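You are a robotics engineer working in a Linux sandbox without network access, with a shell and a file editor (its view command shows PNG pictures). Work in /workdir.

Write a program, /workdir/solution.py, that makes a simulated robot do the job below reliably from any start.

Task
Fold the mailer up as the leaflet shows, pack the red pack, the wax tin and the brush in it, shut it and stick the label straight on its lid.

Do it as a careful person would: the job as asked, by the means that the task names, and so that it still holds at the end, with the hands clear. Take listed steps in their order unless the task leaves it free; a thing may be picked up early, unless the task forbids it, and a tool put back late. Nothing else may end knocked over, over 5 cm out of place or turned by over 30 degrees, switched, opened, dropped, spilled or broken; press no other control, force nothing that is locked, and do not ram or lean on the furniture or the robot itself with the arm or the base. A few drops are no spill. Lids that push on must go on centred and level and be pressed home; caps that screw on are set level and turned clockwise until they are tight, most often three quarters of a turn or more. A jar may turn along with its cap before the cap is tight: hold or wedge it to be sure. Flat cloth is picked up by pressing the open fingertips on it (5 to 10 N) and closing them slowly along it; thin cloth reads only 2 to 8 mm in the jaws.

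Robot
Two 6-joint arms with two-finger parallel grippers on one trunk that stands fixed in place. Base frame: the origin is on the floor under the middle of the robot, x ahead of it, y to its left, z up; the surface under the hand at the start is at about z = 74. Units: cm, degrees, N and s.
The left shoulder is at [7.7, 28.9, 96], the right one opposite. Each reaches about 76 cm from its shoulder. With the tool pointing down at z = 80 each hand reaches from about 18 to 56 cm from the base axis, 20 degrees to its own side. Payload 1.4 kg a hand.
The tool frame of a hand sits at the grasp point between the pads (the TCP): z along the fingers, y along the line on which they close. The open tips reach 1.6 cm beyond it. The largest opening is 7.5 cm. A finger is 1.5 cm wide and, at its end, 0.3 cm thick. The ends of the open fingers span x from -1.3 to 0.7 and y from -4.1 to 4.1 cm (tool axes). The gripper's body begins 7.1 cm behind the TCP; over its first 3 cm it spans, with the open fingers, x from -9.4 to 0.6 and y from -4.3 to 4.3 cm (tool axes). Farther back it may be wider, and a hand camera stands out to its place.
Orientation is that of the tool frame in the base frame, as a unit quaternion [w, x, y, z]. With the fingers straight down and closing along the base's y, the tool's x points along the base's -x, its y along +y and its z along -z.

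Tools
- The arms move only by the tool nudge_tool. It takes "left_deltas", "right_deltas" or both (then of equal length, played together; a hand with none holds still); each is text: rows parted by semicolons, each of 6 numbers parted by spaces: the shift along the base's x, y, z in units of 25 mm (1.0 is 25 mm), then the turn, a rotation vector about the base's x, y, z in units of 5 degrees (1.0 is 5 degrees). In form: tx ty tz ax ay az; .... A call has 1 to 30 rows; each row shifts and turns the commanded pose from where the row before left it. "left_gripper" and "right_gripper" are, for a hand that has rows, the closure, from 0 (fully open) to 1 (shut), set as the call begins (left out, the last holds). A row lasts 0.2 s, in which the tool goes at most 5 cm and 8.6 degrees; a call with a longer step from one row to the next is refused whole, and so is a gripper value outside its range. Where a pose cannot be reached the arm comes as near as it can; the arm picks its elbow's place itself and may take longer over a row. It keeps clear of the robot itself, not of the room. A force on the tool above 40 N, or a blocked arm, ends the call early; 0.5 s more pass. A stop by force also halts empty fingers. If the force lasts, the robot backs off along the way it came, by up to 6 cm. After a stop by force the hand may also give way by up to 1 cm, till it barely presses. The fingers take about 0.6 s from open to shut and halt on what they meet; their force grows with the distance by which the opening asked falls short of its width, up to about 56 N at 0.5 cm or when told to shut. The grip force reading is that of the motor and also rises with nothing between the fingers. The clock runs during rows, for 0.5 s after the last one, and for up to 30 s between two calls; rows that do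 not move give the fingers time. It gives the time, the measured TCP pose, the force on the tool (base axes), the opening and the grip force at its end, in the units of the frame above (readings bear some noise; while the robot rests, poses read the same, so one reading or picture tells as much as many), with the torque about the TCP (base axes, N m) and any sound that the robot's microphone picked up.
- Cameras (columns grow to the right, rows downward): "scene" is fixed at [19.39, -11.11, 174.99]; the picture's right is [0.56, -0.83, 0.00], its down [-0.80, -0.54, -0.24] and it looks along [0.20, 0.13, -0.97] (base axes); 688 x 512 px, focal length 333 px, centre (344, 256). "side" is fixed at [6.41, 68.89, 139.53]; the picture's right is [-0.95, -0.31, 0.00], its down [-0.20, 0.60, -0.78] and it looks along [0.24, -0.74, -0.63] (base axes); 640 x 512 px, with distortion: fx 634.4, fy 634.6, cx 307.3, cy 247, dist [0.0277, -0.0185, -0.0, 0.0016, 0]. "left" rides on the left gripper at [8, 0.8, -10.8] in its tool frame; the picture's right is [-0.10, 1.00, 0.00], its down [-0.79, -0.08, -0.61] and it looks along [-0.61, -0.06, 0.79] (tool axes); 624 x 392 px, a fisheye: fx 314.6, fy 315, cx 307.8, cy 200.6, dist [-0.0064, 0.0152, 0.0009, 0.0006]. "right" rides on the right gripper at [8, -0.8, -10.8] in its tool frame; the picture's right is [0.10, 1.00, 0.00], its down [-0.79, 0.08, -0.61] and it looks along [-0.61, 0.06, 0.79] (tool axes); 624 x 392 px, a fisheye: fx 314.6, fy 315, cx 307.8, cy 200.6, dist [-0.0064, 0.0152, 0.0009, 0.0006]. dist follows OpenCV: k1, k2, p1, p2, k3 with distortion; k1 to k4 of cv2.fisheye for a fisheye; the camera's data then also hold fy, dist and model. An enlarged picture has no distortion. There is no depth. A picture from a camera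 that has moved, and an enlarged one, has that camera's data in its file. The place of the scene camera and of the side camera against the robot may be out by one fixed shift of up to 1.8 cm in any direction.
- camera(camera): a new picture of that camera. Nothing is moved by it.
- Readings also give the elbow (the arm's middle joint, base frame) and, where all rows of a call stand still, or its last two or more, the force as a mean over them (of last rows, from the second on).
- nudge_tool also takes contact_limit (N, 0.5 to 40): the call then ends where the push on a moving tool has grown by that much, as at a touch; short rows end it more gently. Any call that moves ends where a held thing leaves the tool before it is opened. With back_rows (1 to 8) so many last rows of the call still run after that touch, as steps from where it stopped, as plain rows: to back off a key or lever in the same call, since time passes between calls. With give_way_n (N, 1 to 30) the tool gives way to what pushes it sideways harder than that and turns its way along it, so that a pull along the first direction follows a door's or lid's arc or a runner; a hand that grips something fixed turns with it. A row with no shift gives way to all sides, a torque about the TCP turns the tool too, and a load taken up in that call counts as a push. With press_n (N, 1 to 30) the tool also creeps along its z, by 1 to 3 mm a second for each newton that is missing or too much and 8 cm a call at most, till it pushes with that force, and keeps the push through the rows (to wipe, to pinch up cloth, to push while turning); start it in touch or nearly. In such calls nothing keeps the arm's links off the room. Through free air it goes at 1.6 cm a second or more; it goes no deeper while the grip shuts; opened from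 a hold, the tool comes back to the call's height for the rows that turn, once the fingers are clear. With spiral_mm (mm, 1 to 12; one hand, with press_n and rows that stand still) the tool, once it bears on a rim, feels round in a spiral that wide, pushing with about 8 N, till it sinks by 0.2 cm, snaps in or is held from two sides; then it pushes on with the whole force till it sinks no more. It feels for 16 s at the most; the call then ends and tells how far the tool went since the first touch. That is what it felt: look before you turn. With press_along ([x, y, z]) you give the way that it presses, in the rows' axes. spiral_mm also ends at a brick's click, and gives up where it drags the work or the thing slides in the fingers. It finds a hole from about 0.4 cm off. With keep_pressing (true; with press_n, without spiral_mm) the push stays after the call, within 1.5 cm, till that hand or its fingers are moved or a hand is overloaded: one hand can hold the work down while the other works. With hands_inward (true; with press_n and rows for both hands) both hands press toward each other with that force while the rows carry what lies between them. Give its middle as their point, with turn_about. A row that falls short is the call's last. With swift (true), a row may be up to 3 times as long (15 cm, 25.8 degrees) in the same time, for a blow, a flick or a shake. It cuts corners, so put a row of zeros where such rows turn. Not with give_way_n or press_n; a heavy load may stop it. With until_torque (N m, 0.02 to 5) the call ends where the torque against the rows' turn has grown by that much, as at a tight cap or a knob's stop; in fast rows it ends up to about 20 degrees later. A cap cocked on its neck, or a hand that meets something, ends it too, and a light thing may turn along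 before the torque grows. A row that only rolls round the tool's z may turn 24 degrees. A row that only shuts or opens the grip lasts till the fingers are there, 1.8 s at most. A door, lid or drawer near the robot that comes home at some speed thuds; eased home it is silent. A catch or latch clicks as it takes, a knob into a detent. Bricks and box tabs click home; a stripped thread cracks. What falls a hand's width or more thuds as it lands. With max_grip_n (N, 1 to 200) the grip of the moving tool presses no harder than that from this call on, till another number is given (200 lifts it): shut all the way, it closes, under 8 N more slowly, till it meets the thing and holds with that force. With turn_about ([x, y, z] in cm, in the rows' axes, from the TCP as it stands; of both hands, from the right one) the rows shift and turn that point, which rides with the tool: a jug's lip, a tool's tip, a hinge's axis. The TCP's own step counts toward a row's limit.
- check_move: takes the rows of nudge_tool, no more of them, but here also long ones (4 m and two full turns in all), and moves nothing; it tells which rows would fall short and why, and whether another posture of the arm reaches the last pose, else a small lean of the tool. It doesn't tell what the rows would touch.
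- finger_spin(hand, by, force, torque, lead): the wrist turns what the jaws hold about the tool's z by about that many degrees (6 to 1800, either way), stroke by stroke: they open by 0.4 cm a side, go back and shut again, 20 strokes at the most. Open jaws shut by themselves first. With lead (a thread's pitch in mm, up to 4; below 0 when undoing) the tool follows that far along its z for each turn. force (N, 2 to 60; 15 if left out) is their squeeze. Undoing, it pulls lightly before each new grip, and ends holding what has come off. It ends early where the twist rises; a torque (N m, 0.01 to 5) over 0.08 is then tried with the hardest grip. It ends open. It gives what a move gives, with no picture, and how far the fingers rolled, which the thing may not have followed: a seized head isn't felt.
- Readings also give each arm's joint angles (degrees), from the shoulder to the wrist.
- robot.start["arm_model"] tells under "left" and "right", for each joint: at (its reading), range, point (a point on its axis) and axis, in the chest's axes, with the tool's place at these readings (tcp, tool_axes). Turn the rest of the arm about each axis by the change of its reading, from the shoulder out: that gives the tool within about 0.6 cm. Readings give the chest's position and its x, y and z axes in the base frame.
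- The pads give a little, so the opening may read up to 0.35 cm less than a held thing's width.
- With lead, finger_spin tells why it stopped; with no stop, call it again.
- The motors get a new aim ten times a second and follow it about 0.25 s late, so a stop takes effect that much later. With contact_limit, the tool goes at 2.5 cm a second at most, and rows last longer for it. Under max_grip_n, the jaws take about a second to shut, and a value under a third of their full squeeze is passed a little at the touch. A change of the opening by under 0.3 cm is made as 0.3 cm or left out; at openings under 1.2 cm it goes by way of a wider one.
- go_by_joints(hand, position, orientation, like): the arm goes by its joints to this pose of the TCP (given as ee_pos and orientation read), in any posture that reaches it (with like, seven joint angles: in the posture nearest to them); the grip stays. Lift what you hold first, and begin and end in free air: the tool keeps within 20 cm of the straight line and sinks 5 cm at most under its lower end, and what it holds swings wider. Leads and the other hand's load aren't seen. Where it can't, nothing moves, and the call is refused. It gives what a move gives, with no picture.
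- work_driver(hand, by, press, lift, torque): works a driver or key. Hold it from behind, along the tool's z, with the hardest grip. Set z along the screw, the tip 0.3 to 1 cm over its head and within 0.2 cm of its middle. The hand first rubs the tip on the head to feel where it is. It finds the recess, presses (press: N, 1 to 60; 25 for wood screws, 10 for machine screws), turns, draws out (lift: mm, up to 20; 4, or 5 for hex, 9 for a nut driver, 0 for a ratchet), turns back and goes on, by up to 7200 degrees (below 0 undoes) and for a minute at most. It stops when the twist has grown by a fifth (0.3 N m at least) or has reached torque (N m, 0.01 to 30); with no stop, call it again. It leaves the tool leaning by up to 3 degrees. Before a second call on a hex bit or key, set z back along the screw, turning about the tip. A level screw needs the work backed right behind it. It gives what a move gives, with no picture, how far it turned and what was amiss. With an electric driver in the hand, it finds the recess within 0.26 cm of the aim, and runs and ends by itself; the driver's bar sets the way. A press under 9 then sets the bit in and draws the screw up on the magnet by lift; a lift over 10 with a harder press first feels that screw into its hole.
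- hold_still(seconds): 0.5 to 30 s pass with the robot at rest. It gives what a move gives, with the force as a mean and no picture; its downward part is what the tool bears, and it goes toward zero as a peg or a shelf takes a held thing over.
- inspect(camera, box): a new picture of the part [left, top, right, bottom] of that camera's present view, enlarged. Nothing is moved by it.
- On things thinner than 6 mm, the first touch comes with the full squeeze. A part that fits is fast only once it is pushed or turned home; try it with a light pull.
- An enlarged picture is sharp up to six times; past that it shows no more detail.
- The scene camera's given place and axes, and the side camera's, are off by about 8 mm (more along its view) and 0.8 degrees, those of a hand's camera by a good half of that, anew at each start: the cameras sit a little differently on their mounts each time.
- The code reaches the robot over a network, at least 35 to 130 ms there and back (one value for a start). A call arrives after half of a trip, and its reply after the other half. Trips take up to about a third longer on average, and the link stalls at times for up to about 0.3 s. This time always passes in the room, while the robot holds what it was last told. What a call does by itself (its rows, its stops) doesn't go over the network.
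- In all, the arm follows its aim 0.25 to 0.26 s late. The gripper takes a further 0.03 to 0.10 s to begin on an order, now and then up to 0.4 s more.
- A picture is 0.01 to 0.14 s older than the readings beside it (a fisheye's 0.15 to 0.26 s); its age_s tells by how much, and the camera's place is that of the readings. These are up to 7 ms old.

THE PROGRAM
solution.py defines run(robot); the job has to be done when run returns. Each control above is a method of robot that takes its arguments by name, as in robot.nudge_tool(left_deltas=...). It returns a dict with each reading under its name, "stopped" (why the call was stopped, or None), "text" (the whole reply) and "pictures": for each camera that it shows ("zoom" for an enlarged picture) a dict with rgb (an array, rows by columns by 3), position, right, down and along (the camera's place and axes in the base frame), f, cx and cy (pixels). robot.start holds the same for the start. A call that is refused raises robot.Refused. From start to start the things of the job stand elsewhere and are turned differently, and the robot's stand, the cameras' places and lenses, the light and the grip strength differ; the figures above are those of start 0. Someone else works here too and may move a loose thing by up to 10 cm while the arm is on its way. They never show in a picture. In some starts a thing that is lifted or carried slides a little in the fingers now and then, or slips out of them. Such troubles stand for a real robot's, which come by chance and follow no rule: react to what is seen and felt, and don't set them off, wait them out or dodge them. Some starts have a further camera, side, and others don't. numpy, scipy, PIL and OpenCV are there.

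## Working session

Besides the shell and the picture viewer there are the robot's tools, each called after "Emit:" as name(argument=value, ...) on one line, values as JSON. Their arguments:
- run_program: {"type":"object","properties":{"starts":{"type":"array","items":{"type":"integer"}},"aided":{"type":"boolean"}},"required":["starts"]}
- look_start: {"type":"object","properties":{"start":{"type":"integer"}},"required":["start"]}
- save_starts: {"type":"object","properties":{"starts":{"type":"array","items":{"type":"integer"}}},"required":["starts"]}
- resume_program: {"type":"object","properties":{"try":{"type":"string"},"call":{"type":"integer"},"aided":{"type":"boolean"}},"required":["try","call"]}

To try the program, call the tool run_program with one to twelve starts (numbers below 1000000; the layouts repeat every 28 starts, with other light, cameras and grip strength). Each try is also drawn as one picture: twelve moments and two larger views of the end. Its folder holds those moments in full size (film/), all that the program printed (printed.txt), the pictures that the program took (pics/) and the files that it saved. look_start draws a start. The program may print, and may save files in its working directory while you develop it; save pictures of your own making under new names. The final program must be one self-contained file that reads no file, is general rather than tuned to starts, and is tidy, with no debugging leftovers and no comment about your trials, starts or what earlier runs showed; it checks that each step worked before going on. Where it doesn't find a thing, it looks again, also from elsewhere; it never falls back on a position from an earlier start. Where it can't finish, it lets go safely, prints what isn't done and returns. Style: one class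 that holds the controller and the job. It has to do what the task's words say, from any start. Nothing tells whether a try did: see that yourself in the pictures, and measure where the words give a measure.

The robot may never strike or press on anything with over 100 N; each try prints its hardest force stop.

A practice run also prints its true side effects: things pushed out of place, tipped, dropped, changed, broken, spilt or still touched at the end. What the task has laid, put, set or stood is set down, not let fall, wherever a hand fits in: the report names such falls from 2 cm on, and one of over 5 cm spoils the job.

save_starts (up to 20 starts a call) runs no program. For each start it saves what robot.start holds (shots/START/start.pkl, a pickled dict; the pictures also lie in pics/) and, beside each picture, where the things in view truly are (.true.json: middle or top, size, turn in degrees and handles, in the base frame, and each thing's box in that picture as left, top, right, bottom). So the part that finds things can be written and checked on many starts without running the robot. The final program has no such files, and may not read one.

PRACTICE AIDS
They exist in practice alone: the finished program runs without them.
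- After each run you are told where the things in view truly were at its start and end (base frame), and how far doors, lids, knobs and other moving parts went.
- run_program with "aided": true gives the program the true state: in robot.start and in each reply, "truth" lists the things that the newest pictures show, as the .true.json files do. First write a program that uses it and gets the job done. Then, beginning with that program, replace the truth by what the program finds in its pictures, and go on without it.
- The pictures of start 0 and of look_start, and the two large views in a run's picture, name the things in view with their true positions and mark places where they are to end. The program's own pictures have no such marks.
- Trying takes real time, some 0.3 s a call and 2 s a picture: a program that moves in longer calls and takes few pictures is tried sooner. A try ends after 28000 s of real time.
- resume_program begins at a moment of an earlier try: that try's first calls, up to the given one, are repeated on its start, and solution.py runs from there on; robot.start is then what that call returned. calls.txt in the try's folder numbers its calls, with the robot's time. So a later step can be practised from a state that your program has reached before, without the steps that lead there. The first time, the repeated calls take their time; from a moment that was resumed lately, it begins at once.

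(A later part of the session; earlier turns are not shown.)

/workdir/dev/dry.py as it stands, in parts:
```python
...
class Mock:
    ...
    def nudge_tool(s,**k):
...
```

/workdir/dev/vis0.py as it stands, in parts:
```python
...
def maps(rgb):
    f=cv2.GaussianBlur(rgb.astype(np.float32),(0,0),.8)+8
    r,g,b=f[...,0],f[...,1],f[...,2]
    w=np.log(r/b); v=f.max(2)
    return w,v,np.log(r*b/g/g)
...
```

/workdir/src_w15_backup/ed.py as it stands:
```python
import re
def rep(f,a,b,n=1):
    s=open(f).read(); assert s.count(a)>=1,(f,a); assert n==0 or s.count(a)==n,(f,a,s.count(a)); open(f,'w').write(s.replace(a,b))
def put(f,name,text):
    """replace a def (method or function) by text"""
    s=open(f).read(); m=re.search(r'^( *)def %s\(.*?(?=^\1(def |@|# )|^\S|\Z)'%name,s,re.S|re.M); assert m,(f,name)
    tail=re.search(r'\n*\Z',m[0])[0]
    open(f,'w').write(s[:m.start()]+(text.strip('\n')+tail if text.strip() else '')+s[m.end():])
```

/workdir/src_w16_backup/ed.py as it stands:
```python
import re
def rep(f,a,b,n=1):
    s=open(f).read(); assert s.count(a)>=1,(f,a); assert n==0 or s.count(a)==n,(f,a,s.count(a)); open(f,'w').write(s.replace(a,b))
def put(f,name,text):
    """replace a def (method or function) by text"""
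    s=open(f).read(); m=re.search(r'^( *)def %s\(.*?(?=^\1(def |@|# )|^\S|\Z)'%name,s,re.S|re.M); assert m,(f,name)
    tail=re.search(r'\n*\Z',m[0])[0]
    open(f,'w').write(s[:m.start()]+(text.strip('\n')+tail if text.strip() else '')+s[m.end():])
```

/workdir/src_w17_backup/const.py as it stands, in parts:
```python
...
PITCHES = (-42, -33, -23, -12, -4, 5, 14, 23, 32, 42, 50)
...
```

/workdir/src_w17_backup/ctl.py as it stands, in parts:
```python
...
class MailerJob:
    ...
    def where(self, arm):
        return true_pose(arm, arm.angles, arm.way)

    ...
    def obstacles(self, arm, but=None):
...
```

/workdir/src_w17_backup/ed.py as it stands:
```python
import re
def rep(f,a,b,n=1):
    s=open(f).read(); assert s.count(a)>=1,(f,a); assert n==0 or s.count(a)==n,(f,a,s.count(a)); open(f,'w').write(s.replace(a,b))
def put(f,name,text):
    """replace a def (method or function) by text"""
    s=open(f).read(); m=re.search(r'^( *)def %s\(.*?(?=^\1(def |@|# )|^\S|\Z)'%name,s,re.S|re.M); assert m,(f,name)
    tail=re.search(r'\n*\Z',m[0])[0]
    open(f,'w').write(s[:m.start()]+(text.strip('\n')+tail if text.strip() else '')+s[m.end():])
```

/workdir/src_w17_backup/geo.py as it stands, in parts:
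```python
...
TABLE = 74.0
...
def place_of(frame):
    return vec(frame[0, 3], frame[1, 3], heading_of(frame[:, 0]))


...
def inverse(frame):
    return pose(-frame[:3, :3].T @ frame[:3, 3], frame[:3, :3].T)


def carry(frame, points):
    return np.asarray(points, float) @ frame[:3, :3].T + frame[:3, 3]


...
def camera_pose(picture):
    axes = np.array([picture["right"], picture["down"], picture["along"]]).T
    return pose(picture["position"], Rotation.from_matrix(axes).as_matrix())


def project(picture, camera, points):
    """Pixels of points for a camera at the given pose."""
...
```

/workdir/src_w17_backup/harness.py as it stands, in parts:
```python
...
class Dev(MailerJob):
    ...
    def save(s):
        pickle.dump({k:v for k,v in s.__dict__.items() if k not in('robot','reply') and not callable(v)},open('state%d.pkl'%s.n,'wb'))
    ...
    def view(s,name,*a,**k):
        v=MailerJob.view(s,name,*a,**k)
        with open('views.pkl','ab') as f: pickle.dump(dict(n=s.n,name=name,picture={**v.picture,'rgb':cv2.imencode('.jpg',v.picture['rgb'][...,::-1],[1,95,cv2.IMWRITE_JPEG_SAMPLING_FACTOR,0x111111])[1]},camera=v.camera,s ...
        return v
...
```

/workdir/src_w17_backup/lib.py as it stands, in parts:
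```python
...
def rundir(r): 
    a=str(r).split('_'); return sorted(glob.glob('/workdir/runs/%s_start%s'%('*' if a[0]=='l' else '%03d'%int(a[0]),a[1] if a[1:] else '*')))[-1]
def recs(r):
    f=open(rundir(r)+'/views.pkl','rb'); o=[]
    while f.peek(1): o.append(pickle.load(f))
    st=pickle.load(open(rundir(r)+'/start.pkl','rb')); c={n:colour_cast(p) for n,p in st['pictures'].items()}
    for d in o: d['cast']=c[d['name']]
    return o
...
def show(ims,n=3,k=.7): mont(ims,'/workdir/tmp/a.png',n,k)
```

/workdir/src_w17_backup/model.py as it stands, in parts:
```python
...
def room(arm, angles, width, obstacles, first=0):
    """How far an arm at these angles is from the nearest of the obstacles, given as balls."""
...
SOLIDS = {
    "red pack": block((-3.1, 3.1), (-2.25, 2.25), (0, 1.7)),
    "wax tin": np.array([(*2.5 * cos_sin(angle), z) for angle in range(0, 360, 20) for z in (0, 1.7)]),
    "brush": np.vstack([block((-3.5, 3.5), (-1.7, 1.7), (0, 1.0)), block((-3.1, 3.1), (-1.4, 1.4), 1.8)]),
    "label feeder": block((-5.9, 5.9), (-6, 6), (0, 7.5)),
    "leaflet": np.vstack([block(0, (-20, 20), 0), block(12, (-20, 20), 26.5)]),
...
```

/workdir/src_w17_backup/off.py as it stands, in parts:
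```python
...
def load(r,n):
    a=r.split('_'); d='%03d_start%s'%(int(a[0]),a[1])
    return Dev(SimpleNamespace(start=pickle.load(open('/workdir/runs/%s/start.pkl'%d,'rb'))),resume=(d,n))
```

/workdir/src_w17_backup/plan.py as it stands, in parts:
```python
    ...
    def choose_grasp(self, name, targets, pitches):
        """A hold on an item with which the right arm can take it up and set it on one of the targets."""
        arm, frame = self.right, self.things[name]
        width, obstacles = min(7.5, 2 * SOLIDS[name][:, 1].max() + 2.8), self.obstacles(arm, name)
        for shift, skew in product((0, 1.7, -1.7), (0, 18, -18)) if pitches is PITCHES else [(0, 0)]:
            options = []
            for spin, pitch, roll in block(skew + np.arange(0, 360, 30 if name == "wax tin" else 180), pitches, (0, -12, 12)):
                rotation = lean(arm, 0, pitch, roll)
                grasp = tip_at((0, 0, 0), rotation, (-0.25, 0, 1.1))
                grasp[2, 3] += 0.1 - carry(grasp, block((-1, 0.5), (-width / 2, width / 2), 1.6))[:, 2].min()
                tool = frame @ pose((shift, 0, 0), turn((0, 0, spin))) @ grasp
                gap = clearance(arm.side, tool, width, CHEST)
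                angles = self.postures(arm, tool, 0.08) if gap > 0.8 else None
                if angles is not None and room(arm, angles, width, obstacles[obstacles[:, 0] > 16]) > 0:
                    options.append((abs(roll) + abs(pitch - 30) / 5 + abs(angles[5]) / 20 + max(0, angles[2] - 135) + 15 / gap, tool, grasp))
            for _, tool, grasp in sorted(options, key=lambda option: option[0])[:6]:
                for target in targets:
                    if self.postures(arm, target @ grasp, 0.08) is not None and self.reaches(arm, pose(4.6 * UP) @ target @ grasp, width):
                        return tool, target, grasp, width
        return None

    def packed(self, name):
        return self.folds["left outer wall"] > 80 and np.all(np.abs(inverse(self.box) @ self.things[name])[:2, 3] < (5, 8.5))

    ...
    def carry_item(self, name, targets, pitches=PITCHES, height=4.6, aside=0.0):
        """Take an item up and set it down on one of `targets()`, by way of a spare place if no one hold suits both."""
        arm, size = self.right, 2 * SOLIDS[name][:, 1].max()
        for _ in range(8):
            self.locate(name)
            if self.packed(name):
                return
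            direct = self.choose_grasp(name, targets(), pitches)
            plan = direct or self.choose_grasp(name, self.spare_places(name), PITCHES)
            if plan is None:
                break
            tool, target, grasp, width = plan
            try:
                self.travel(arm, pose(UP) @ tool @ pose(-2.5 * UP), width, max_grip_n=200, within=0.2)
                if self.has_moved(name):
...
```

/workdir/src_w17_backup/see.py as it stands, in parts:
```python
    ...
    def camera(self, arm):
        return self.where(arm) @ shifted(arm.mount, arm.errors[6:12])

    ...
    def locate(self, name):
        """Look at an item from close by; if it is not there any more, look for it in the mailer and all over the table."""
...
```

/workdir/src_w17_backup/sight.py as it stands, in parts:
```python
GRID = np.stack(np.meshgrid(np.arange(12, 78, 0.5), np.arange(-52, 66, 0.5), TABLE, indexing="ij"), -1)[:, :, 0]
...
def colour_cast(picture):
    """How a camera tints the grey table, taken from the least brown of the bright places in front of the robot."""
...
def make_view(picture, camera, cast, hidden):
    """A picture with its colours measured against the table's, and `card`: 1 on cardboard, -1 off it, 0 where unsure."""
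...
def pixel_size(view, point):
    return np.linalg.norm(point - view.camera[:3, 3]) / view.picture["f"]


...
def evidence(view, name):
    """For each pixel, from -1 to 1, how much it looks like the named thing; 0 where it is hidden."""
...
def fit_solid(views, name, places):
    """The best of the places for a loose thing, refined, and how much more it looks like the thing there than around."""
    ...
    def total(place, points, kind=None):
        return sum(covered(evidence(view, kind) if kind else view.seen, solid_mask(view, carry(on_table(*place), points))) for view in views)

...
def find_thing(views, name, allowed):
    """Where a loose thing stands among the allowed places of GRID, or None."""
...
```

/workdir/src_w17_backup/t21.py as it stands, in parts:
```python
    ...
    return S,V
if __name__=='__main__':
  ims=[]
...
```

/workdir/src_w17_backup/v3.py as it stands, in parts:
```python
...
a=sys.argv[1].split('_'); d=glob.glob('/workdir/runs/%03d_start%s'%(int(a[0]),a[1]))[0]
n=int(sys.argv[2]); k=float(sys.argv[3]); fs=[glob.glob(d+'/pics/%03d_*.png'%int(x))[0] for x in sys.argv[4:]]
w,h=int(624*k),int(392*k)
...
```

View /workdir/tmp/a.png

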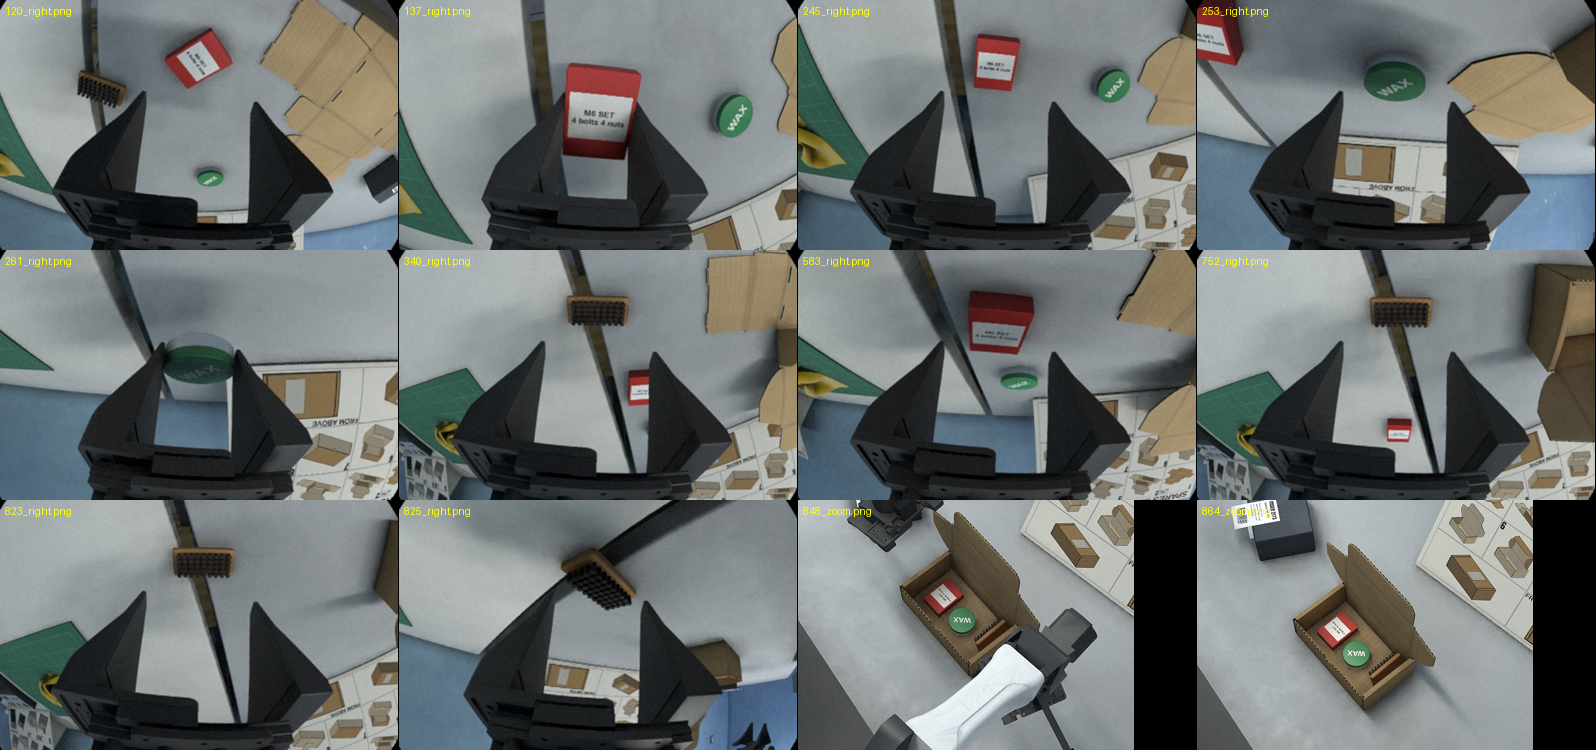

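```bash
cd /workdir/src; sed -n '/^def evidence/,/^def find_leaflet/p' sight.py; grep -n "SOLIDS = " -A8 model.py; sed -n '/^def solid_points/,/^$/p' model.py; grep -n "def area_of" -A10 sight.py | head -14; grep -ln "find_thing" t*.py
```

```text
def evidence(view, name):
    """For each pixel, from -1 to 1, how much it looks like the named thing; 0 where it is hidden."""
    if name not in view.maps:
        redness, warmth = np.log(view.red / view.green), np.log(view.red / view.blue)
        dark = np.minimum((0.5 - np.maximum(view.red, view.green)) / 0.08, (redness + 0.3) / 0.1)
        likeness = {
            "red pack": lambda: np.minimum((redness - 0.55) / 0.2, (redness - 0.7 * warmth) / 0.1),
            "wax tin": lambda: np.minimum((-redness - 0.28) / 0.12, (warmth - redness) / 0.06),
            "brush": lambda: np.minimum(np.maximum(dark, (redness - 0.3) / 0.05), (0.2 + 0.6 * warmth - redness) / 0.1),
            "bristles": lambda: np.minimum(dark - 1, np.minimum(0.3 - np.abs(warmth), 0.2 - np.abs(redness)) / 0.05),
            "wood": lambda: np.minimum(np.minimum(redness - 0.18, view.red - 0.52) / 0.05, (0.2 + 0.6 * warmth - redness) / 0.1),
            "label feeder": lambda: np.where(view.green > 1.15, 0, dark + 0.6),
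            "label": lambda: np.minimum((view.blue - 0.8) / 0.2, (0.3 - warmth) / 0.2),
            "leaflet": lambda: (warmth - 0.07) / 0.05 * (view.red > 0.5),
            "table": lambda: np.minimum((0.15 - np.abs(warmth) - np.abs(redness)) / 0.05, (view.green - 0.55) / 0.1),
        }[name]()
        likeness = np.clip(likeness, -1, 1).astype(np.float32)
        if name == "red pack":
            lettering = int(4 / pixel_size(view, np.r_[view.camera[:2, 3], TABLE])) | 1
            likeness = cv2.morphologyEx(likeness, cv2.MORPH_CLOSE, cv2.getStructuringElement(cv2.MORPH_ELLIPSE, (lettering, lettering)))
        view.maps[name] = likeness * view.seen
    return view.maps[name]


def top_view(views, name, height):
    """The share of the views in which each place of GRID, at this height, looks like the named thing."""
    found, seen = 0, 0.3
    for view in views:
        points = GRID + UP * height
        pixels = project(view.picture, view.camera, points)
        rays = view.camera[:3, 3] - points
        weight = sample(view.seen, pixels) * unit(rays)[..., 2] ** 2 * (rays @ view.camera[:3, 2] < 0)
        found, seen = found + weight * (sample(evidence(view, name), pixels) + 1) / 2, seen + weight
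    return found / seen


def solid_mask(view, points):
    mask = np.zeros(view.card.shape, np.uint8)
    points = points[unit(points - view.camera[:3, 3]) @ view.camera[:3, 2] > 0.25]
    if len(points) < 3:
        return mask
    return fill(mask, cv2.convexHull(project(view.picture, view.camera, points).astype(np.float32))[:, 0])


def fit_solid(views, name, places):
    """The best of the places for a loose thing, refined, and how much more it looks like the thing there than around."""
    body, label = np.maximum(solid_points(name), (-99, -99, TIN_RIM if name == "wax tin" else 0)), carry(LABEL_SEAT, LABEL)

    def total(place, points, kind=None):
        return sum(covered(evidence(view, kind) if kind else view.seen, solid_mask(view, carry(on_table(*place), points))) for view in views)

    def score(place):
        return total(place, body, name) + (3 * total(place, label, "label") if name == "label feeder" else 0)

    place, best = max((climb(score, start, (1, 1, 10), 5) for start in sorted(places, key=score)[-3 if name == "label feeder" else -1:]),
                      key=lambda found: found[1])
    wider = body * (1.6, 1.6, 1)
    around = (total(place, wider, name) - total(place, body, name)) / (total(place, wider) - total(place, body) + 1)
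    share = ((best - 100) / (total(place, body) + 100) - around) / 2
    if name == "brush":
        share *= min(1, 6 * (total(place, body, "wood") / (total(place, body) + 1) + 1))
    return on_table(*place), share


def find_thing(views, name, allowed):
    """Where a loose thing stands among the allowed places of GRID, or None."""
    size = SOLIDS[name].max(0)
    found = top_view(views, name, size[2] - 0.3)
    radius = np.linalg.norm(block(*[np.arange(-9, 9.1, 0.5)] * 2, 0), axis=1).reshape(37, 37)
    inside, ring = radius < size[1], np.abs(radius - 1.2 * size[0] - 1.2) < 0.5
    score = cv2.filter2D(found, -1, inside / inside.sum() - 1.5 * ring / ring.sum()) * allowed
    peaks = np.argwhere((score == ndimage.maximum_filter(score, 13)) & (score > 0.1))
    starts, least = (block((0, -3, 3), (0, -4, 4), (-30, 0, 30)), 0.72) if name == "label feeder" else (block(0, 0, range(-90, 90, 20)), 0.25)
    fits = [fit_solid(views, name, starts + (*GRID[i, j, :2], 0)) for i, j in sorted(peaks, key=lambda peak: score[tuple(peak)])[-4:]]
    frame, share = max(fits, key=lambda fit: fit[1], default=(None, 0))
    return frame if share > least else None


def area_of(view, name, *clouds):
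    """Square centimetres of an item that show within the outlines of all the clouds of points."""
    found = evidence(view, "bristles" if name == "brush" else name) > 0
    within = np.all([solid_mask(view, points) for points in clouds], axis=0)
    return np.count_nonzero(found & within) * pixel_size(view, clouds[0].mean(0)) ** 2


def find_leaflet(views, box):
141:SOLIDS = {
142-    "red pack": block((-3.1, 3.1), (-2.25, 2.25), (0, 1.7)),
143-    "wax tin": np.array([(*2.5 * cos_sin(angle), z) for angle in range(0, 360, 20) for z in (0, 1.7)]),
144-    "brush": np.vstack([block((-3.5, 3.5), (-1.7, 1.7), (0, 1.0)), block((-3.1, 3.1), (-1.4, 1.4), 1.8)]),
145-    "label feeder": block((-5.9, 5.9), (-6, 6), (0, 7.5)),
146-    "leaflet": np.vstack([block(0, (-20, 20), 0), block(12, (-20, 20), 26.5)]),
147-}
148-
149-
def solid_points(name):
    """Points on and in a loose thing, about a centimetre apart."""
    corners = SOLIDS[name]
    if name == "leaflet":
        return np.linspace(np.linspace(*corners[:2], 25), np.linspace(*corners[2:], 25), 18).reshape(-1, 3)
    grid = block(*(np.linspace(low, high, int(high - low) + 1) for low, high in zip(corners.min(0), corners.max(0))))
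    faces = ConvexHull(corners).equations
    return np.vstack([corners, grid[np.abs((grid @ faces[:, :3].T + faces[:, 3]).max(1)) < 0.3]])
286:def area_of(view, name, *clouds):
287-    """Square centimetres of an item that show within the outlines of all the clouds of points."""
288-    found = evidence(view, "bristles" if name == "brush" else name) > 0
289-    within = np.all([solid_mask(view, points) for points in clouds], axis=0)
290-    return np.count_nonzero(found & within) * pixel_size(view, clouds[0].mean(0)) ** 2
291-
292-
293-def find_leaflet(views, box):
294-    """Where the leaflet stands behind the blank."""
295-    for view in views:
296-        evidence(view, "leaflet")[mailer_mask(view, project(view.picture, view.camera, carry(box, mailer_rims({})[:, 0]))) > 0] = -1
t10.py
t2.py
t20.py
t34.py
t6.py
```

```bash
cd /workdir/src; cat > t35.py <<'EOF'
from lib import *
import json
from PIL import Image
def pic(r,n):
    f=glob.glob(rundir(r)+'/pics/%03d_*.png'%n if isinstance(n,int) else rundir(r)+'/pics/%s.png'%n)[0]
    j=json.load(open(f[:-3]+'json')); j['rgb']=np.asarray(Image.open(f).convert('RGB')); return j
def pv(r,n,cam='right'):
    p=pic(r,n); return make_view(p,camera_pose(p),colour_cast(pic(r,'000_'+cam)),())
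def outline(im,v,frame,name,c=(255,0,255)):
    cv2.polylines(im,[cv2.convexHull(project(v.picture,v.camera,carry(frame,SOLIDS[name])).astype(np.int32))],True,c); return im
g=lambda e:np.repeat((np.clip(e,-1,1)*127+128).astype(np.uint8)[...,None],3,2)
if __name__=='__main__':
    print({k:v for k,v in pic('157_249',823).items() if k!='rgb'})
    ims=[]
    for n in (340,752,823,825):
        v=pv('157_249',n); v.seen[200:]=0; v.seen[140:,:235]=0; v.seen[150:,380:]=0
        f=find_thing([v],'brush',np.linalg.norm(GRID-(34,-40,74),axis=-1)<8)
        print(n,None if f is None else place_of(f))
        im=v.picture['rgb'].copy()
        if f is not None: outline(im,v,f,'brush')
        ims+=[x[20:220,190:450] for x in (im,g(evidence(v,'brush')),g(evidence(v,'wood')))]
    show(ims,6,1)
EOF
python3 t35.py
```

```text
{'position': [24.08, -37.44, 96.01], 'right': [0.2613, 0.9652, -0.0018], 'down': [0.7226, -0.1944, 0.6635], 'along': [0.64, -0.1746, -0.7482], 'f': 314.6, 'cx': 307.8, 'cy': 200.6, 'fy': 315.0, 'dist': [-0.0064, 0.0152, 0.0009, 0.0006], 'model': 'fisheye', 'age_s': 0.189}
340 [ 33.   -39.5   36.25]
752 [ 32.94 -39.5   35.  ]
823 [ 32.75 -39.5   33.75]
825 None
```

View /workdir/tmp/a.png

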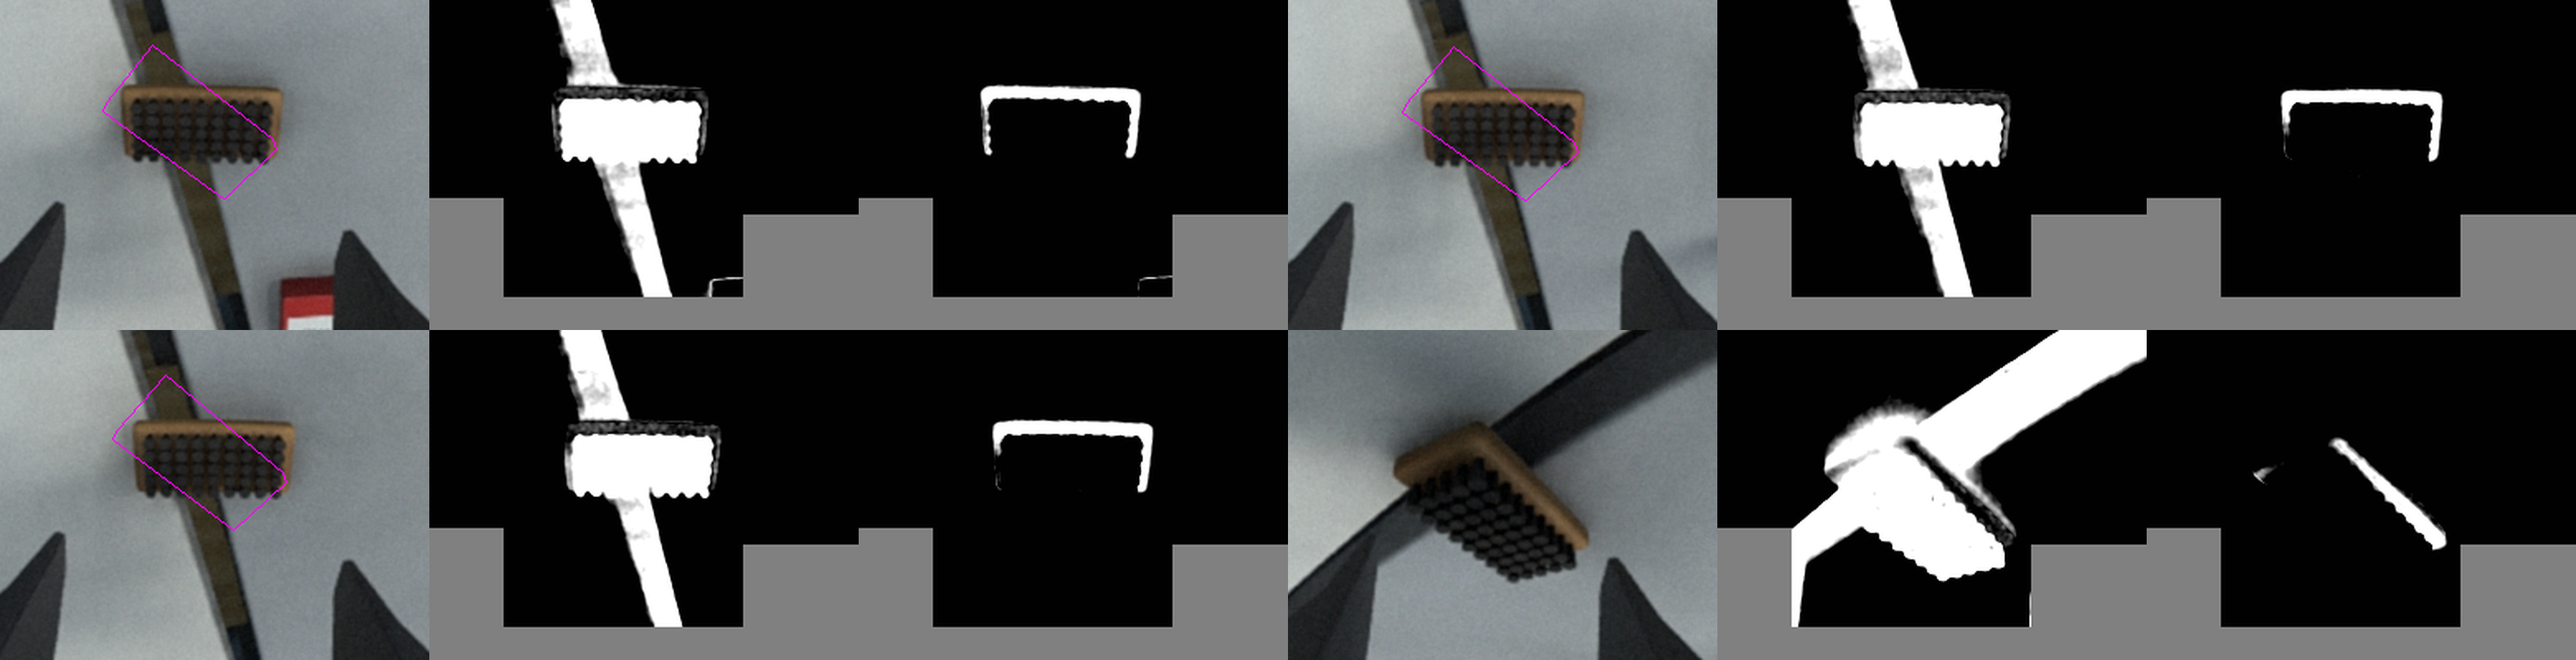

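```bash
cd /workdir/src; cat > p_.py <<'EOF'
from ed import *
rep('sight.py','''        if name == "red pack":
            lettering = int(4 / pixel_size(view, np.r_[view.camera[:2, 3], TABLE])) | 1
            likeness = cv2.morphologyEx(likeness, cv2.MORPH_CLOSE, cv2.getStructuringElement(cv2.MORPH_ELLIPSE, (lettering, lettering)))
''','''        if name == "red pack":
            likeness = cv2.morphologyEx(likeness, cv2.MORPH_CLOSE, disc(view, 4))
        if name == "wood":
            view.maps["wooden rim"] = (likeness > 0) * view.seen * (cv2.dilate(cv2.erode(likeness, disc(view, 1.8)), disc(view, 3.5)) < 0)
''')
rep('sight.py','''def evidence(view, name):''','''def disc(view, width):
    """A filter's footprint that is about so many centimetres wide on the table."""
    pixels = int(width / pixel_size(view, np.r_[view.camera[:2, 3], TABLE])) | 1
    return cv2.getStructuringElement(cv2.MORPH_ELLIPSE, (pixels, pixels))


def evidence(view, name):''')
rep('sight.py','''        return total(place, body, name) + (3 * total(place, label, "label") if name == "label feeder" else 0)
''','''        mark = {"label feeder": (label, "label"), "brush": (body, "wooden rim")}.get(name)
        return total(place, body, name) + (3 * total(place, *mark) if mark else 0)
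''')
rep('sight.py','''        if name == "wood":
            view.maps["wooden rim"] = (likeness > 0) * view.seen * (cv2.dilate(cv2.erode(likeness, disc(view, 1.8)), disc(view, 3.5)) < 0)
''','''        if name == "wooden rim":
            likeness = np.maximum(0, np.minimum(likeness, -cv2.dilate(cv2.erode(view.card - (view.red < 0.52), disc(view, 1.8)), disc(view, 3)) + 0.5) * 2).clip(0, 1)
''')
rep('sight.py','''            "label feeder": lambda: np.where(view.green''','''            "wooden rim": lambda: evidence(view, "wood"),
            "label feeder": lambda: np.where(view.green''')
rep('sight.py','''            "wooden rim": lambda: evidence(view, "wood"),
''','''            "wooden rim": lambda: (evidence(view, "wood") > 0) & (evidence(view, "broad card") == 0),
            "broad card": lambda: cv2.dilate(cv2.erode(np.uint8((warmth > 0.3) & (view.red > 0.5)), disc(view, 1.8)), disc(view, 3)),
''')
rep('sight.py','''        if name == "wooden rim":
            likeness = np.maximum(0, np.minimum(likeness, -cv2.dilate(cv2.erode(view.card - (view.red < 0.52), disc(view, 1.8)), disc(view, 3)) + 0.5) * 2).clip(0, 1)
''','')
rep('sight.py','share = ((best - 100) /','share = (((best if name == "label feeder" else total(place, body, name)) - 100) /')
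EOF
python3 p_.py; grep -n "def covered" -A3 sight.py
cat > t36.py <<'EOF'
from t35 import *
import importlib.util, multiprocessing as mp
sys.path.insert(0,'/workdir'); import final_v4 as old
cv2.setNumThreads(1)
def job(r):
    out=[]; last=None
    for d in recs(r):
        if d['name']!='right' or 'brush' not in d['things']: continue
        P=d['things']['brush'][:3,3]; q=carry(inverse(d['camera']),P)
        if q[2]<8 or np.linalg.norm(q)>36 or abs(q[0]/q[2])>.12 or not -.6<q[1]/q[2]<0.1: continue
        key=(*P.round(0),round(q[2]/4))
        if key==last: continue
        last=key
        al=np.linalg.norm(GRID-P,axis=-1)<14
        if q[2]>19: a=old.find_thing([mk(d)],'brush',al); v=mk(d); b=find_thing([v],'brush',al); sa=sb=1
        else: (a,sa)=old.fit_solid([mk(d)],'brush',[place_of(d['things']['brush'])]); v=mk(d); (b,sb)=fit_solid([v],'brush',[place_of(d['things']['brush'])])
        t=d['fresh'].get('brush') or d['truth'].get('brush')
        im=v.picture['rgb'].copy()
        if a is not None: outline(im,v,a,'brush',(255,0,0))
        if b is not None: outline(im,v,b,'brush',(0,255,0))
        cv2.putText(im,'%s %d'%(r,d['n']),(195,35),0,.5,(255,255,0),1)
        out.append((r,d['n'],q[2],a,b,sa,sb,t and t['yaw'],im[20:220,190:450]))
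    return out
rs=[f.split('/')[-2].replace('start','') for f in sorted(glob.glob('/workdir/runs/1[345]*/views.pkl'))]
with mp.Pool(8) as p: O=sum(p.map(job,rs),[])
w=lambda x:(x+90)%180-90
ims=[];E=[]
for r,n,z,a,b,sa,sb,t,im in O:
    if a is None or b is None:
        if (a is None)!=(b is None): print(r,n,a is None,b is None); ims.append(im)
        continue
    e=place_of(b)-place_of(a); e[2]=w(e[2])
    if t is not None: E.append((z>19,w(place_of(a)[2]-t-90),w(place_of(b)[2]-t-90)))
    if np.hypot(*e[:2])>.5 or abs(e[2])>7 or (sa>.12)!=(sb>.12): print(r,n,round(z),e,round(sa,2),round(sb,2)); ims.append(im)
E=np.array(E); print(len(O),len(E))
for k in (1,0): print(k,np.percentile(np.abs(E[E[:,0]==k,1:]),(50,90,100),axis=0).T if len(E) else '')
for n in (340,823):
    v=pv('157_249',n); v.seen[200:]=0; v.seen[140:,:235]=0; v.seen[150:,380:]=0
    f=find_thing([v],'brush',np.linalg.norm(GRID-(34,-40,74),axis=-1)<8); print(place_of(f)); ims.append(outline(v.picture['rgb'].copy(),v,f,'brush',(0,255,0))[20:220,190:450])
from PIL import Image
ims=ims[-18:]; W=Image.new('RGB',(260*6,200*((len(ims)+5)//6)))
for i,m in enumerate(ims): W.paste(Image.fromarray(m),(260*(i%6),200*(i//6)))
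W.save('/workdir/tmp/a.png')
EOF
time python3 t36.py
```

```text
70:def covered(evidence, mask):
71-    return cv2.mean(evidence, mask)[0] * cv2.countNonZero(mask)
72-
73-
130_0 682 33 [-1.31 -0.12  1.88] 1 1
130_13 518 33 [ -0.38  -0.5  -12.5 ] 1 1
130_13 520 30 [-0.12 -0.06 -7.5 ] 1 1
130_13 541 17 [-1.5  -0.38 -6.88] 0.45 0.66
130_22 203 21 [ 0.12 -0.19 -8.75] 1 1
130_24 212 18 [-0.44 -0.25 -8.75] 0.66 0.67
130_24 599 17 [ -1.38  -0.44 -15.  ] 0.28 0.66
130_25 779 23 [-0.12  0.25 17.5 ] 1 1
132_10 506 23 [  0.5    1.   -40.62] 1 1
132_10 508 18 [-1.75  0.   20.  ] 0.07 0.19
132_10 530 17 [-1.38  0.   -3.12] 0.17 0.65
132_11 89 28 [ 0.12 -0.25 -8.75] 1 1
132_14 698 35 [ 0.    1.19 77.5 ] 1 1
132_15 269 30 [-0.12  0.12 16.25] 1 1
132_15 274 24 [ 0.   -0.06 10.62] 1 1
132_16 453 23 [ -0.56  -0.12 -15.  ] 1 1
132_19 91 23 [-0.5  0.   7.5] 1 1
132_19 662 17 [-1.25  0.12 -3.75] 0.21 0.66
132_4 575 23 [-0.25  0.25 10.  ] 1 1
132_5 161 23 [-0.12  0.12  8.75] 1 1
132_5 605 17 [-1.44  0.   -6.88] 0.15 0.67
132_7 106 24 [-0.19  0.06  7.5 ] 1 1
132_7 511 28 [-1.5   0.25  3.75] 1 1
132_7 557 18 [-1.19 -0.12 -6.25] 0.25 0.65
132_9 113 28 [-0.94  1.38  0.  ] 1 1
132_9 432 23 [ 0.    0.25 -7.5 ] 1 1
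132_9 434 17 [-0.19  0.88  0.  ] 0.64 0.66
135_29 160 23 [-0.12  0.12  8.75] 1 1
135_30 108 23 [-0.5  -0.12  5.  ] 1 1
135_34 384 23 [-0.31  0.06  7.5 ] 1 1
135_37 111 28 [-1.    1.5  -1.88] 1 1
135_39 89 30 [ -0.25  -0.38 -14.38] 1 1
135_39 141 17 [-61.94   1.5   -8.75] -0.0 0.64
135_39 145 24 [-0.5  -0.06 -0.62] 1 1
135_39 492 28 [-1.5  -0.25 -2.5 ] 1 1
135_39 535 23 [-1.    0.   -3.75] 1 1
135_40 580 23 [-0.12 -0.06 -7.5 ] 1 1
135_45 608 17 [-1.31 -0.25 -6.25] 0.16 0.67
135_45 610 23 [-0.38 -0.19 -7.5 ] 1 1
135_45 613 17 [-1.38 -0.19 -3.12] 0.14 0.69
135_46 107 23 [ 0.    0.25 12.5 ] 1 1
135_46 135 23 [-0.5   1.75  2.5 ] 1 1
135_46 137 17 [0.   1.38 0.  ] 0.36 0.63
135_46 139 23 [ -0.5    1.62 -10.  ] 1 1
135_46 142 17 [ -0.69   1.25 -11.88] 0.56 0.63
135_46 744 True False
135_46 761 True False
135_46 778 23 [-0.56  0.    2.5 ] 1 1
137_28 109 18 [ 0.38 -1.62 -8.12] 0.47 0.65
137_36 309 23 [-0.56 -0.06  5.  ] 1 1
137_36 313 23 [-0.62  0.   -7.5 ] 1 1
137_36 315 17 [-0.69  0.94  0.  ] 0.61 0.65
137_41 499 32 [-0.25 -0.25 -8.75] 1 1
137_42 141 22 [ 0.12 -0.38 -7.5 ] 1 1
137_44 372 23 [ -0.62   0.25 -13.75] 1 1
137_44 374 17 [ -0.38  -0.06 -10.  ] 0.66 0.66
137_44 593 24 [-1.06  0.06  1.88] 1 1
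137_49 569 23 [-0.44  0.38  8.12] 1 1
137_50 203 17 [ 0.   -0.25 -8.12] 0.65 0.65
137_52 145 32 [-1.5  -0.88 77.5 ] 1 1
137_52 583 18 [-1.25 -0.06 -7.5 ] 0.32 0.66
137_55 107 23 [ -0.25   0.25 -16.25] 1 1
137_57 149 23 [-0.19  0.12 10.  ] 1 1
137_79 657 28 [-2.19  0.75  6.88] 1 1
137_79 731 22 [-0.25 -0.38 -9.38] 1 1
137_79 734 16 [-1.19  0.   -2.5 ] 0.21 0.69
139_35 110 23 [-0.12  0.   10.  ] 1 1
139_38 500 23 [  0.38   0.88 -38.12] 1 1
139_38 502 17 [ -0.25   0.31 -15.62] 0.24 0.39
139_38 515 18 [-0.81 -0.25  0.  ] 0.41 0.73
139_38 532 17 [ -1.31  -0.12 -10.62] 0.24 0.64
139_43 280 31 [0.   0.06 8.75] 1 1
139_43 282 27 [-0.25  0.   18.12] 1 1
139_43 553 23 [-0.5  -0.12 10.  ] 1 1
139_47 91 23 [-0.19 -0.06 10.  ] 1 1
139_53 736 22 [-0.38  0.25 14.38] 1 1
139_53 738 16 [0.12 0.19 8.12] 0.59 0.59
139_56 110 24 [-0.25 -0.25  9.38] 1 1
139_58 870 18 [ -1.12  -0.25 -11.25] 0.57 0.61
139_58 896 24 [-0.25  0.69  0.62] 1 1
139_58 898 18 [-1.5   0.25  0.  ] 0.08 0.62
139_58 902 18 [-1.06  0.12 -2.5 ] 0.32 0.64
139_64 275 23 [ -0.5   -0.06 -10.  ] 1 1
139_64 322 34 [-1.12  0.   -1.25] 1 1
139_74 106 23 [-0.12  0.19  7.5 ] 1 1
139_83 109 23 [ -0.5   0.  -10. ] 1 1
139_85 144 23 [-0.25  0.25 10.62] 1 1
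140_74 742 23 [-0.5   0.44  0.  ] 1 1
144_215 95 23 [-0.25  0.   10.62] 1 1
144_215 97 23 [-0.25 -0.06 10.  ] 1 1
144_215 122 23 [-0.62  0.12 -1.25] 1 1
144_215 339 23 [-0.56  0.31  3.75] 1 1
144_220 163 23 [-0.75  0.   -1.25] 1 1
144_220 207 32 [ -1.88  -0.44 -45.  ] 1 1
144_220 223 23 [-0.5  -0.12 -1.25] 1 1
144_220 267 23 [-1.12  0.06  2.5 ] 1 1
144_220 726 23 [-1.    0.19 -1.88] 1 1
144_220 943 23 [-0.88  0.12  2.5 ] 1 1
144_220 1044 17 [-1.12 -0.25 -5.  ] 0.21 0.63
147_220 197 32 [ -1.5   -0.38 -51.25] 1 1
147_220 232 22 [ -0.25   0.06 -10.  ] 1 1
147_220 234 32 [-0.5  -0.25 70.  ] 1 1
147_220 250 23 [ -0.25   0.12 -12.5 ] 1 1
147_220 252 17 [-1.12  0.81 -3.12] 0.6 0.63
147_220 282 23 [ -0.38  -0.12 -12.5 ] 1 1
335 332
1 [[ 4.   13.5  80.5 ]
 [ 2.31  5.54 13.5 ]]
0 [[ 3.38  8.8  55.12]
 [ 2.5   5.   75.12]]
[ 32.81 -39.    68.12]
[ 32.75 -39.    66.88]
real	0m32.171s
user	0m55.561s
sys	0m2.441s
```

View /workdir/tmp/a.png

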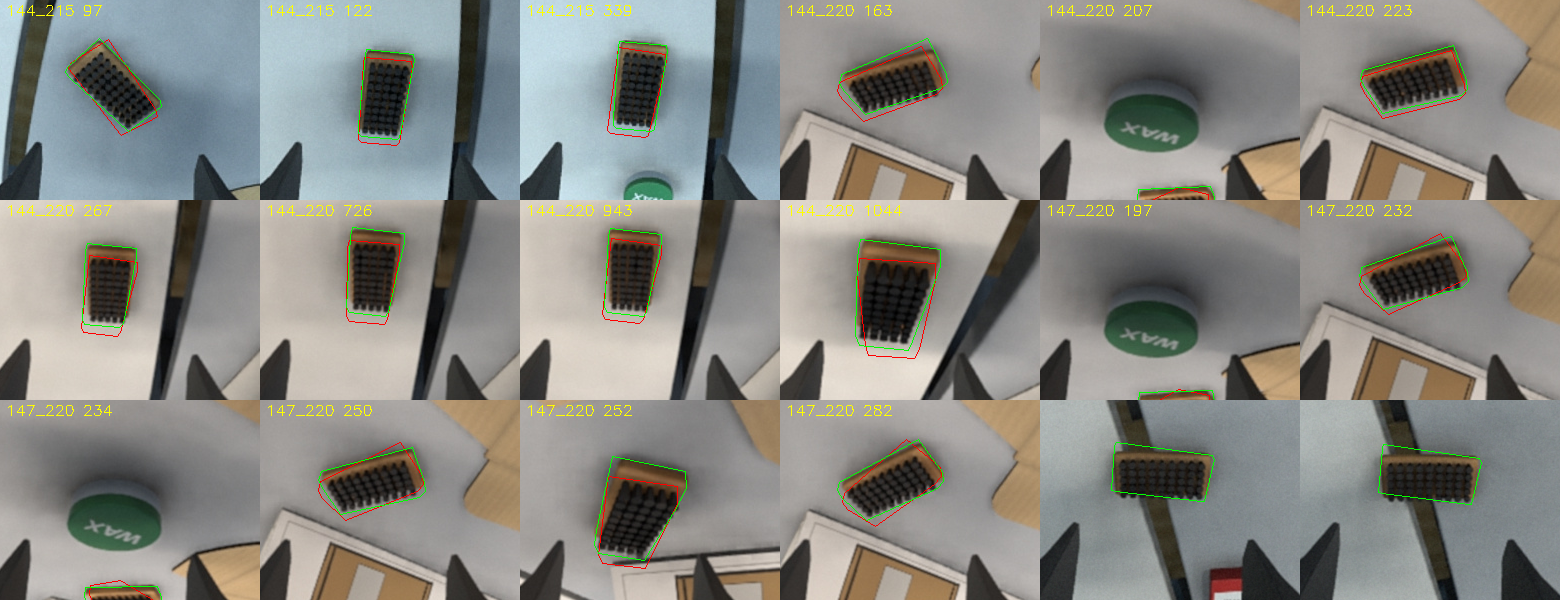

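```bash
cd /workdir/src; cp sight.py /workdir/tmp/sight_c.py; python3 - <<'EOF'
from ed import *
rep('t36.py',"    if np.hypot(*e[:2])>.5 or abs(e[2])>7 or (sa>.12)!=(sb>.12): print(r,n,round(z),e,round(sa,2),round(sb,2)); ims.append(im)",
"    if t is not None and abs(E[-1][2])>9 or sb<.3: print(r,n,round(z),round(E[-1][2]),round(sa,2),round(sb,2),end=' | '); ims.append(im)")
EOF
echo C; python3 t36.py
python3 - <<'EOF'
from ed import *
rep('sight.py','''np.minimum(np.maximum(dark, (redness - 0.3) / 0.05), (0.2''','''np.minimum(np.maximum(dark, (redness - 0.3) / 0.05) + 4 * evidence(view, "wooden rim"),
                                        (0.2''')
rep('sight.py','''        mark = {"label feeder": (label, "label"), "brush": (body, "wooden rim")}.get(name)
        return total(place, body, name) + (3 * total(place, *mark) if mark else 0)
''','''        weight, *mark = {"label feeder": (3, label, "label"), "brush": (1, body, "wooden rim")}.get(name, [0])
        return total(place, body, name) + (weight and weight * total(place, *mark))
''')
EOF
echo B; python3 t36.py; cp ../tmp/a.png ../tmp/b.png; cp sight.py ../tmp/sight_b.py
sed -i 's/"brush": (1, body/"brush": (0, body/' sight.py; echo A; python3 t36.py;  cp ../tmp/sight_b.py sight.py
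```

```text
C
132_10 508 18 75 0.07 0.19 | 132_15 274 24 -10 1 1 | 132_9 113 28 10 1 1 | 135_37 111 28 10 1 1 | 135_45 93 25 -14 1 1 | 135_46 744 True False
135_46 761 True False
137_36 311 17 -7 0.31 0.27 | 137_79 657 28 10 1 1 | 139_38 502 17 20 0.24 0.39 | 139_43 282 27 -11 1 1 | 139_53 736 22 -10 1 1 | 147_220 197 32 -11 1 1 | 335 332
1 [[ 4.   13.5  80.5 ]
 [ 2.31  5.54 13.5 ]]
0 [[ 3.38  8.8  55.12]
 [ 2.5   5.   75.12]]
[ 32.81 -39.    68.12]
[ 32.75 -39.    66.88]
B
132_10 508 18 70 0.07 0.23 | 132_14 698 35 27 1 1 | 132_15 274 24 -65 1 1 | 132_9 113 28 10 1 1 | 135_37 111 28 10 1 1 | 135_45 93 25 -13 1 1 | 135_46 744 True False
135_46 761 True False
137_79 657 28 10 1 1 | 139_38 500 23 31 1 1 | 139_38 502 17 20 0.24 0.41 | 139_43 282 27 -11 1 1 | 139_53 736 22 -10 1 1 | 144_220 207 32 -16 1 1 | 147_220 197 32 -11 1 1 | 147_220 234 32 -14 1 1 | 335 332
1 [[ 4.   13.5  80.5 ]
 [ 2.25  5.5  65.  ]]
0 [[ 3.38  8.8  55.12]
 [ 2.5   4.96 69.5 ]]
[ 32.81 -39.    68.12]
[ 32.75 -39.    66.88]
A
130_25 779 23 -40 1 1 | 132_10 508 18 73 0.07 0.23 | 132_14 698 35 72 1 1 | 132_15 274 24 -59 1 1 | 132_9 113 28 10 1 1 | 135_46 744 True False
135_46 761 True False
137_79 657 28 10 1 1 | 139_38 500 23 34 1 1 | 139_38 502 17 29 0.24 0.31 | 139_43 282 27 -14 1 1 | 139_53 736 22 -10 1 1 | 144_220 207 32 -16 1 1 | 147_220 197 32 24 1 1 | 335 332
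1 [[ 4.   13.5  80.5 ]
 [ 2.06  6.08 72.  ]]
0 [[ 3.38  8.8  55.12]
 [ 2.5   5.93 72.62]]
[ 32.81 -39.    68.12]
[ 32.5 -39.5  37.5]
```

View /workdir/tmp/b.png

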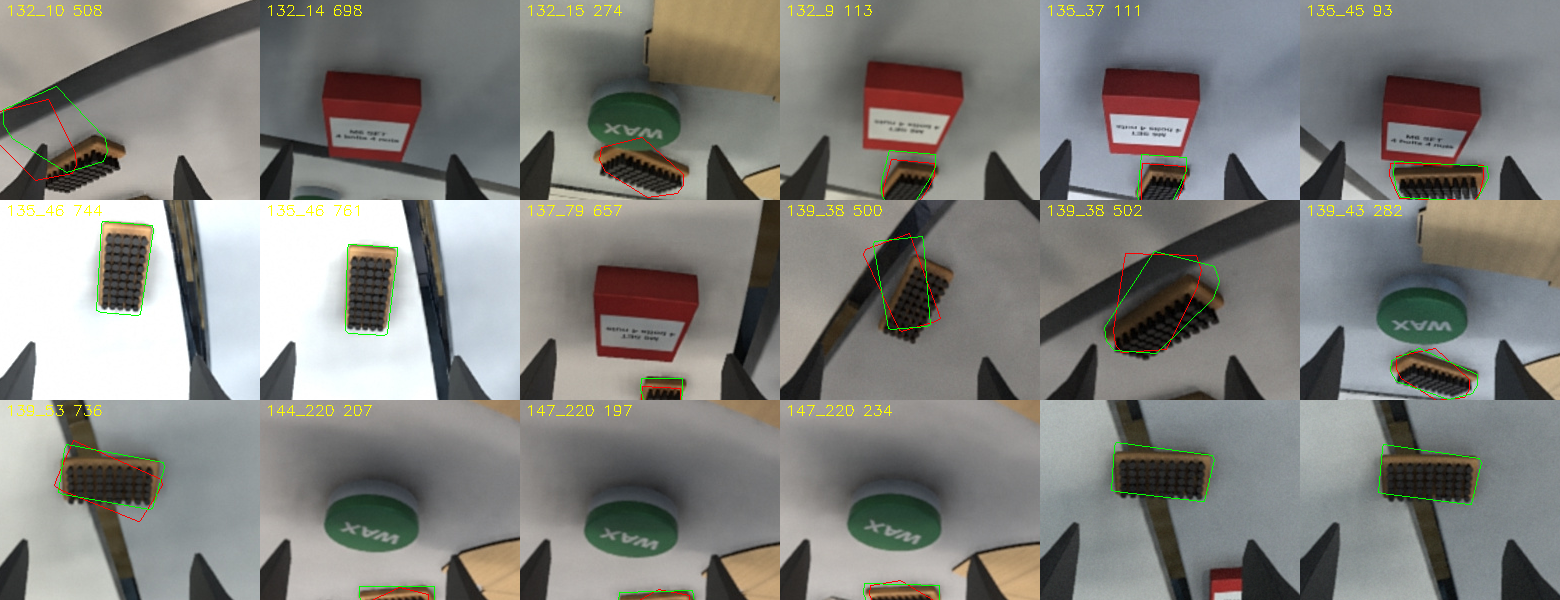

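```bash
cd /workdir/src; cp ../tmp/sight_c.py sight.py; cat > p_.py <<'EOF'
from ed import *
rep('plan.py','''        width, obstacles = min(7.5, 2 * SOLIDS[name][:, 1].max() + 2.8), self.obstacles(arm, name)
        for shift, skew in product((0, 1.7, -1.7), (0, 18, -18)) if pitches is PITCHES else [(0, 0)]:
''','''        width, obstacles = min(7.5, 2 * SOLIDS[name][:, 1].max() + 2.8), self.obstacles(arm, name)
        for bend, shift, skew in product((149, 156), (0, 1.7, -1.7), (0, 18, -18)) if pitches is PITCHES else [(149, 0, 0)]:
''')
rep('plan.py','''if angles is not None and room(arm, angles, width,''','''if angles is not None and angles[2] < bend and room(arm, angles, width,''')
rep('plan.py','''        return self.folds["left outer wall"] > 80 and np.all(np.abs(inverse(self.box) @ self.things[name])[:2, 3] < (5, 8.5))''',
'''        return (name in self.things and self.folds["left outer wall"] > 80
                and np.all(np.abs(inverse(self.box) @ self.things[name])[:2, 3] < (5, 8.5)))''')
rep('plan.py','''            self.locate(name)
            if self.packed(name):
''','''            if not self.packed(name):
                self.locate(name)
            if self.packed(name):
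''')
EOF
python3 p_.py
cat > ../solution.py <<'EOF'
def run(robot):
    print(robot.start['text'][:1500])
    robot.camera(camera='right'); robot.camera(camera='left'); robot.camera(camera='scene')
    w=robot.start['right_gripper_width']
    r=robot.nudge_tool(right_deltas=';'.join(['0 0 0 0 0 0']*5),right_gripper=1-(w+0.55)/7.5,max_grip_n=200)
    print(r['stopped'],r['right_force'],r['right_gripper_width'],r['right_ee_pos'])
    robot.camera(camera='right')
EOF
```

```text
(no output)
```

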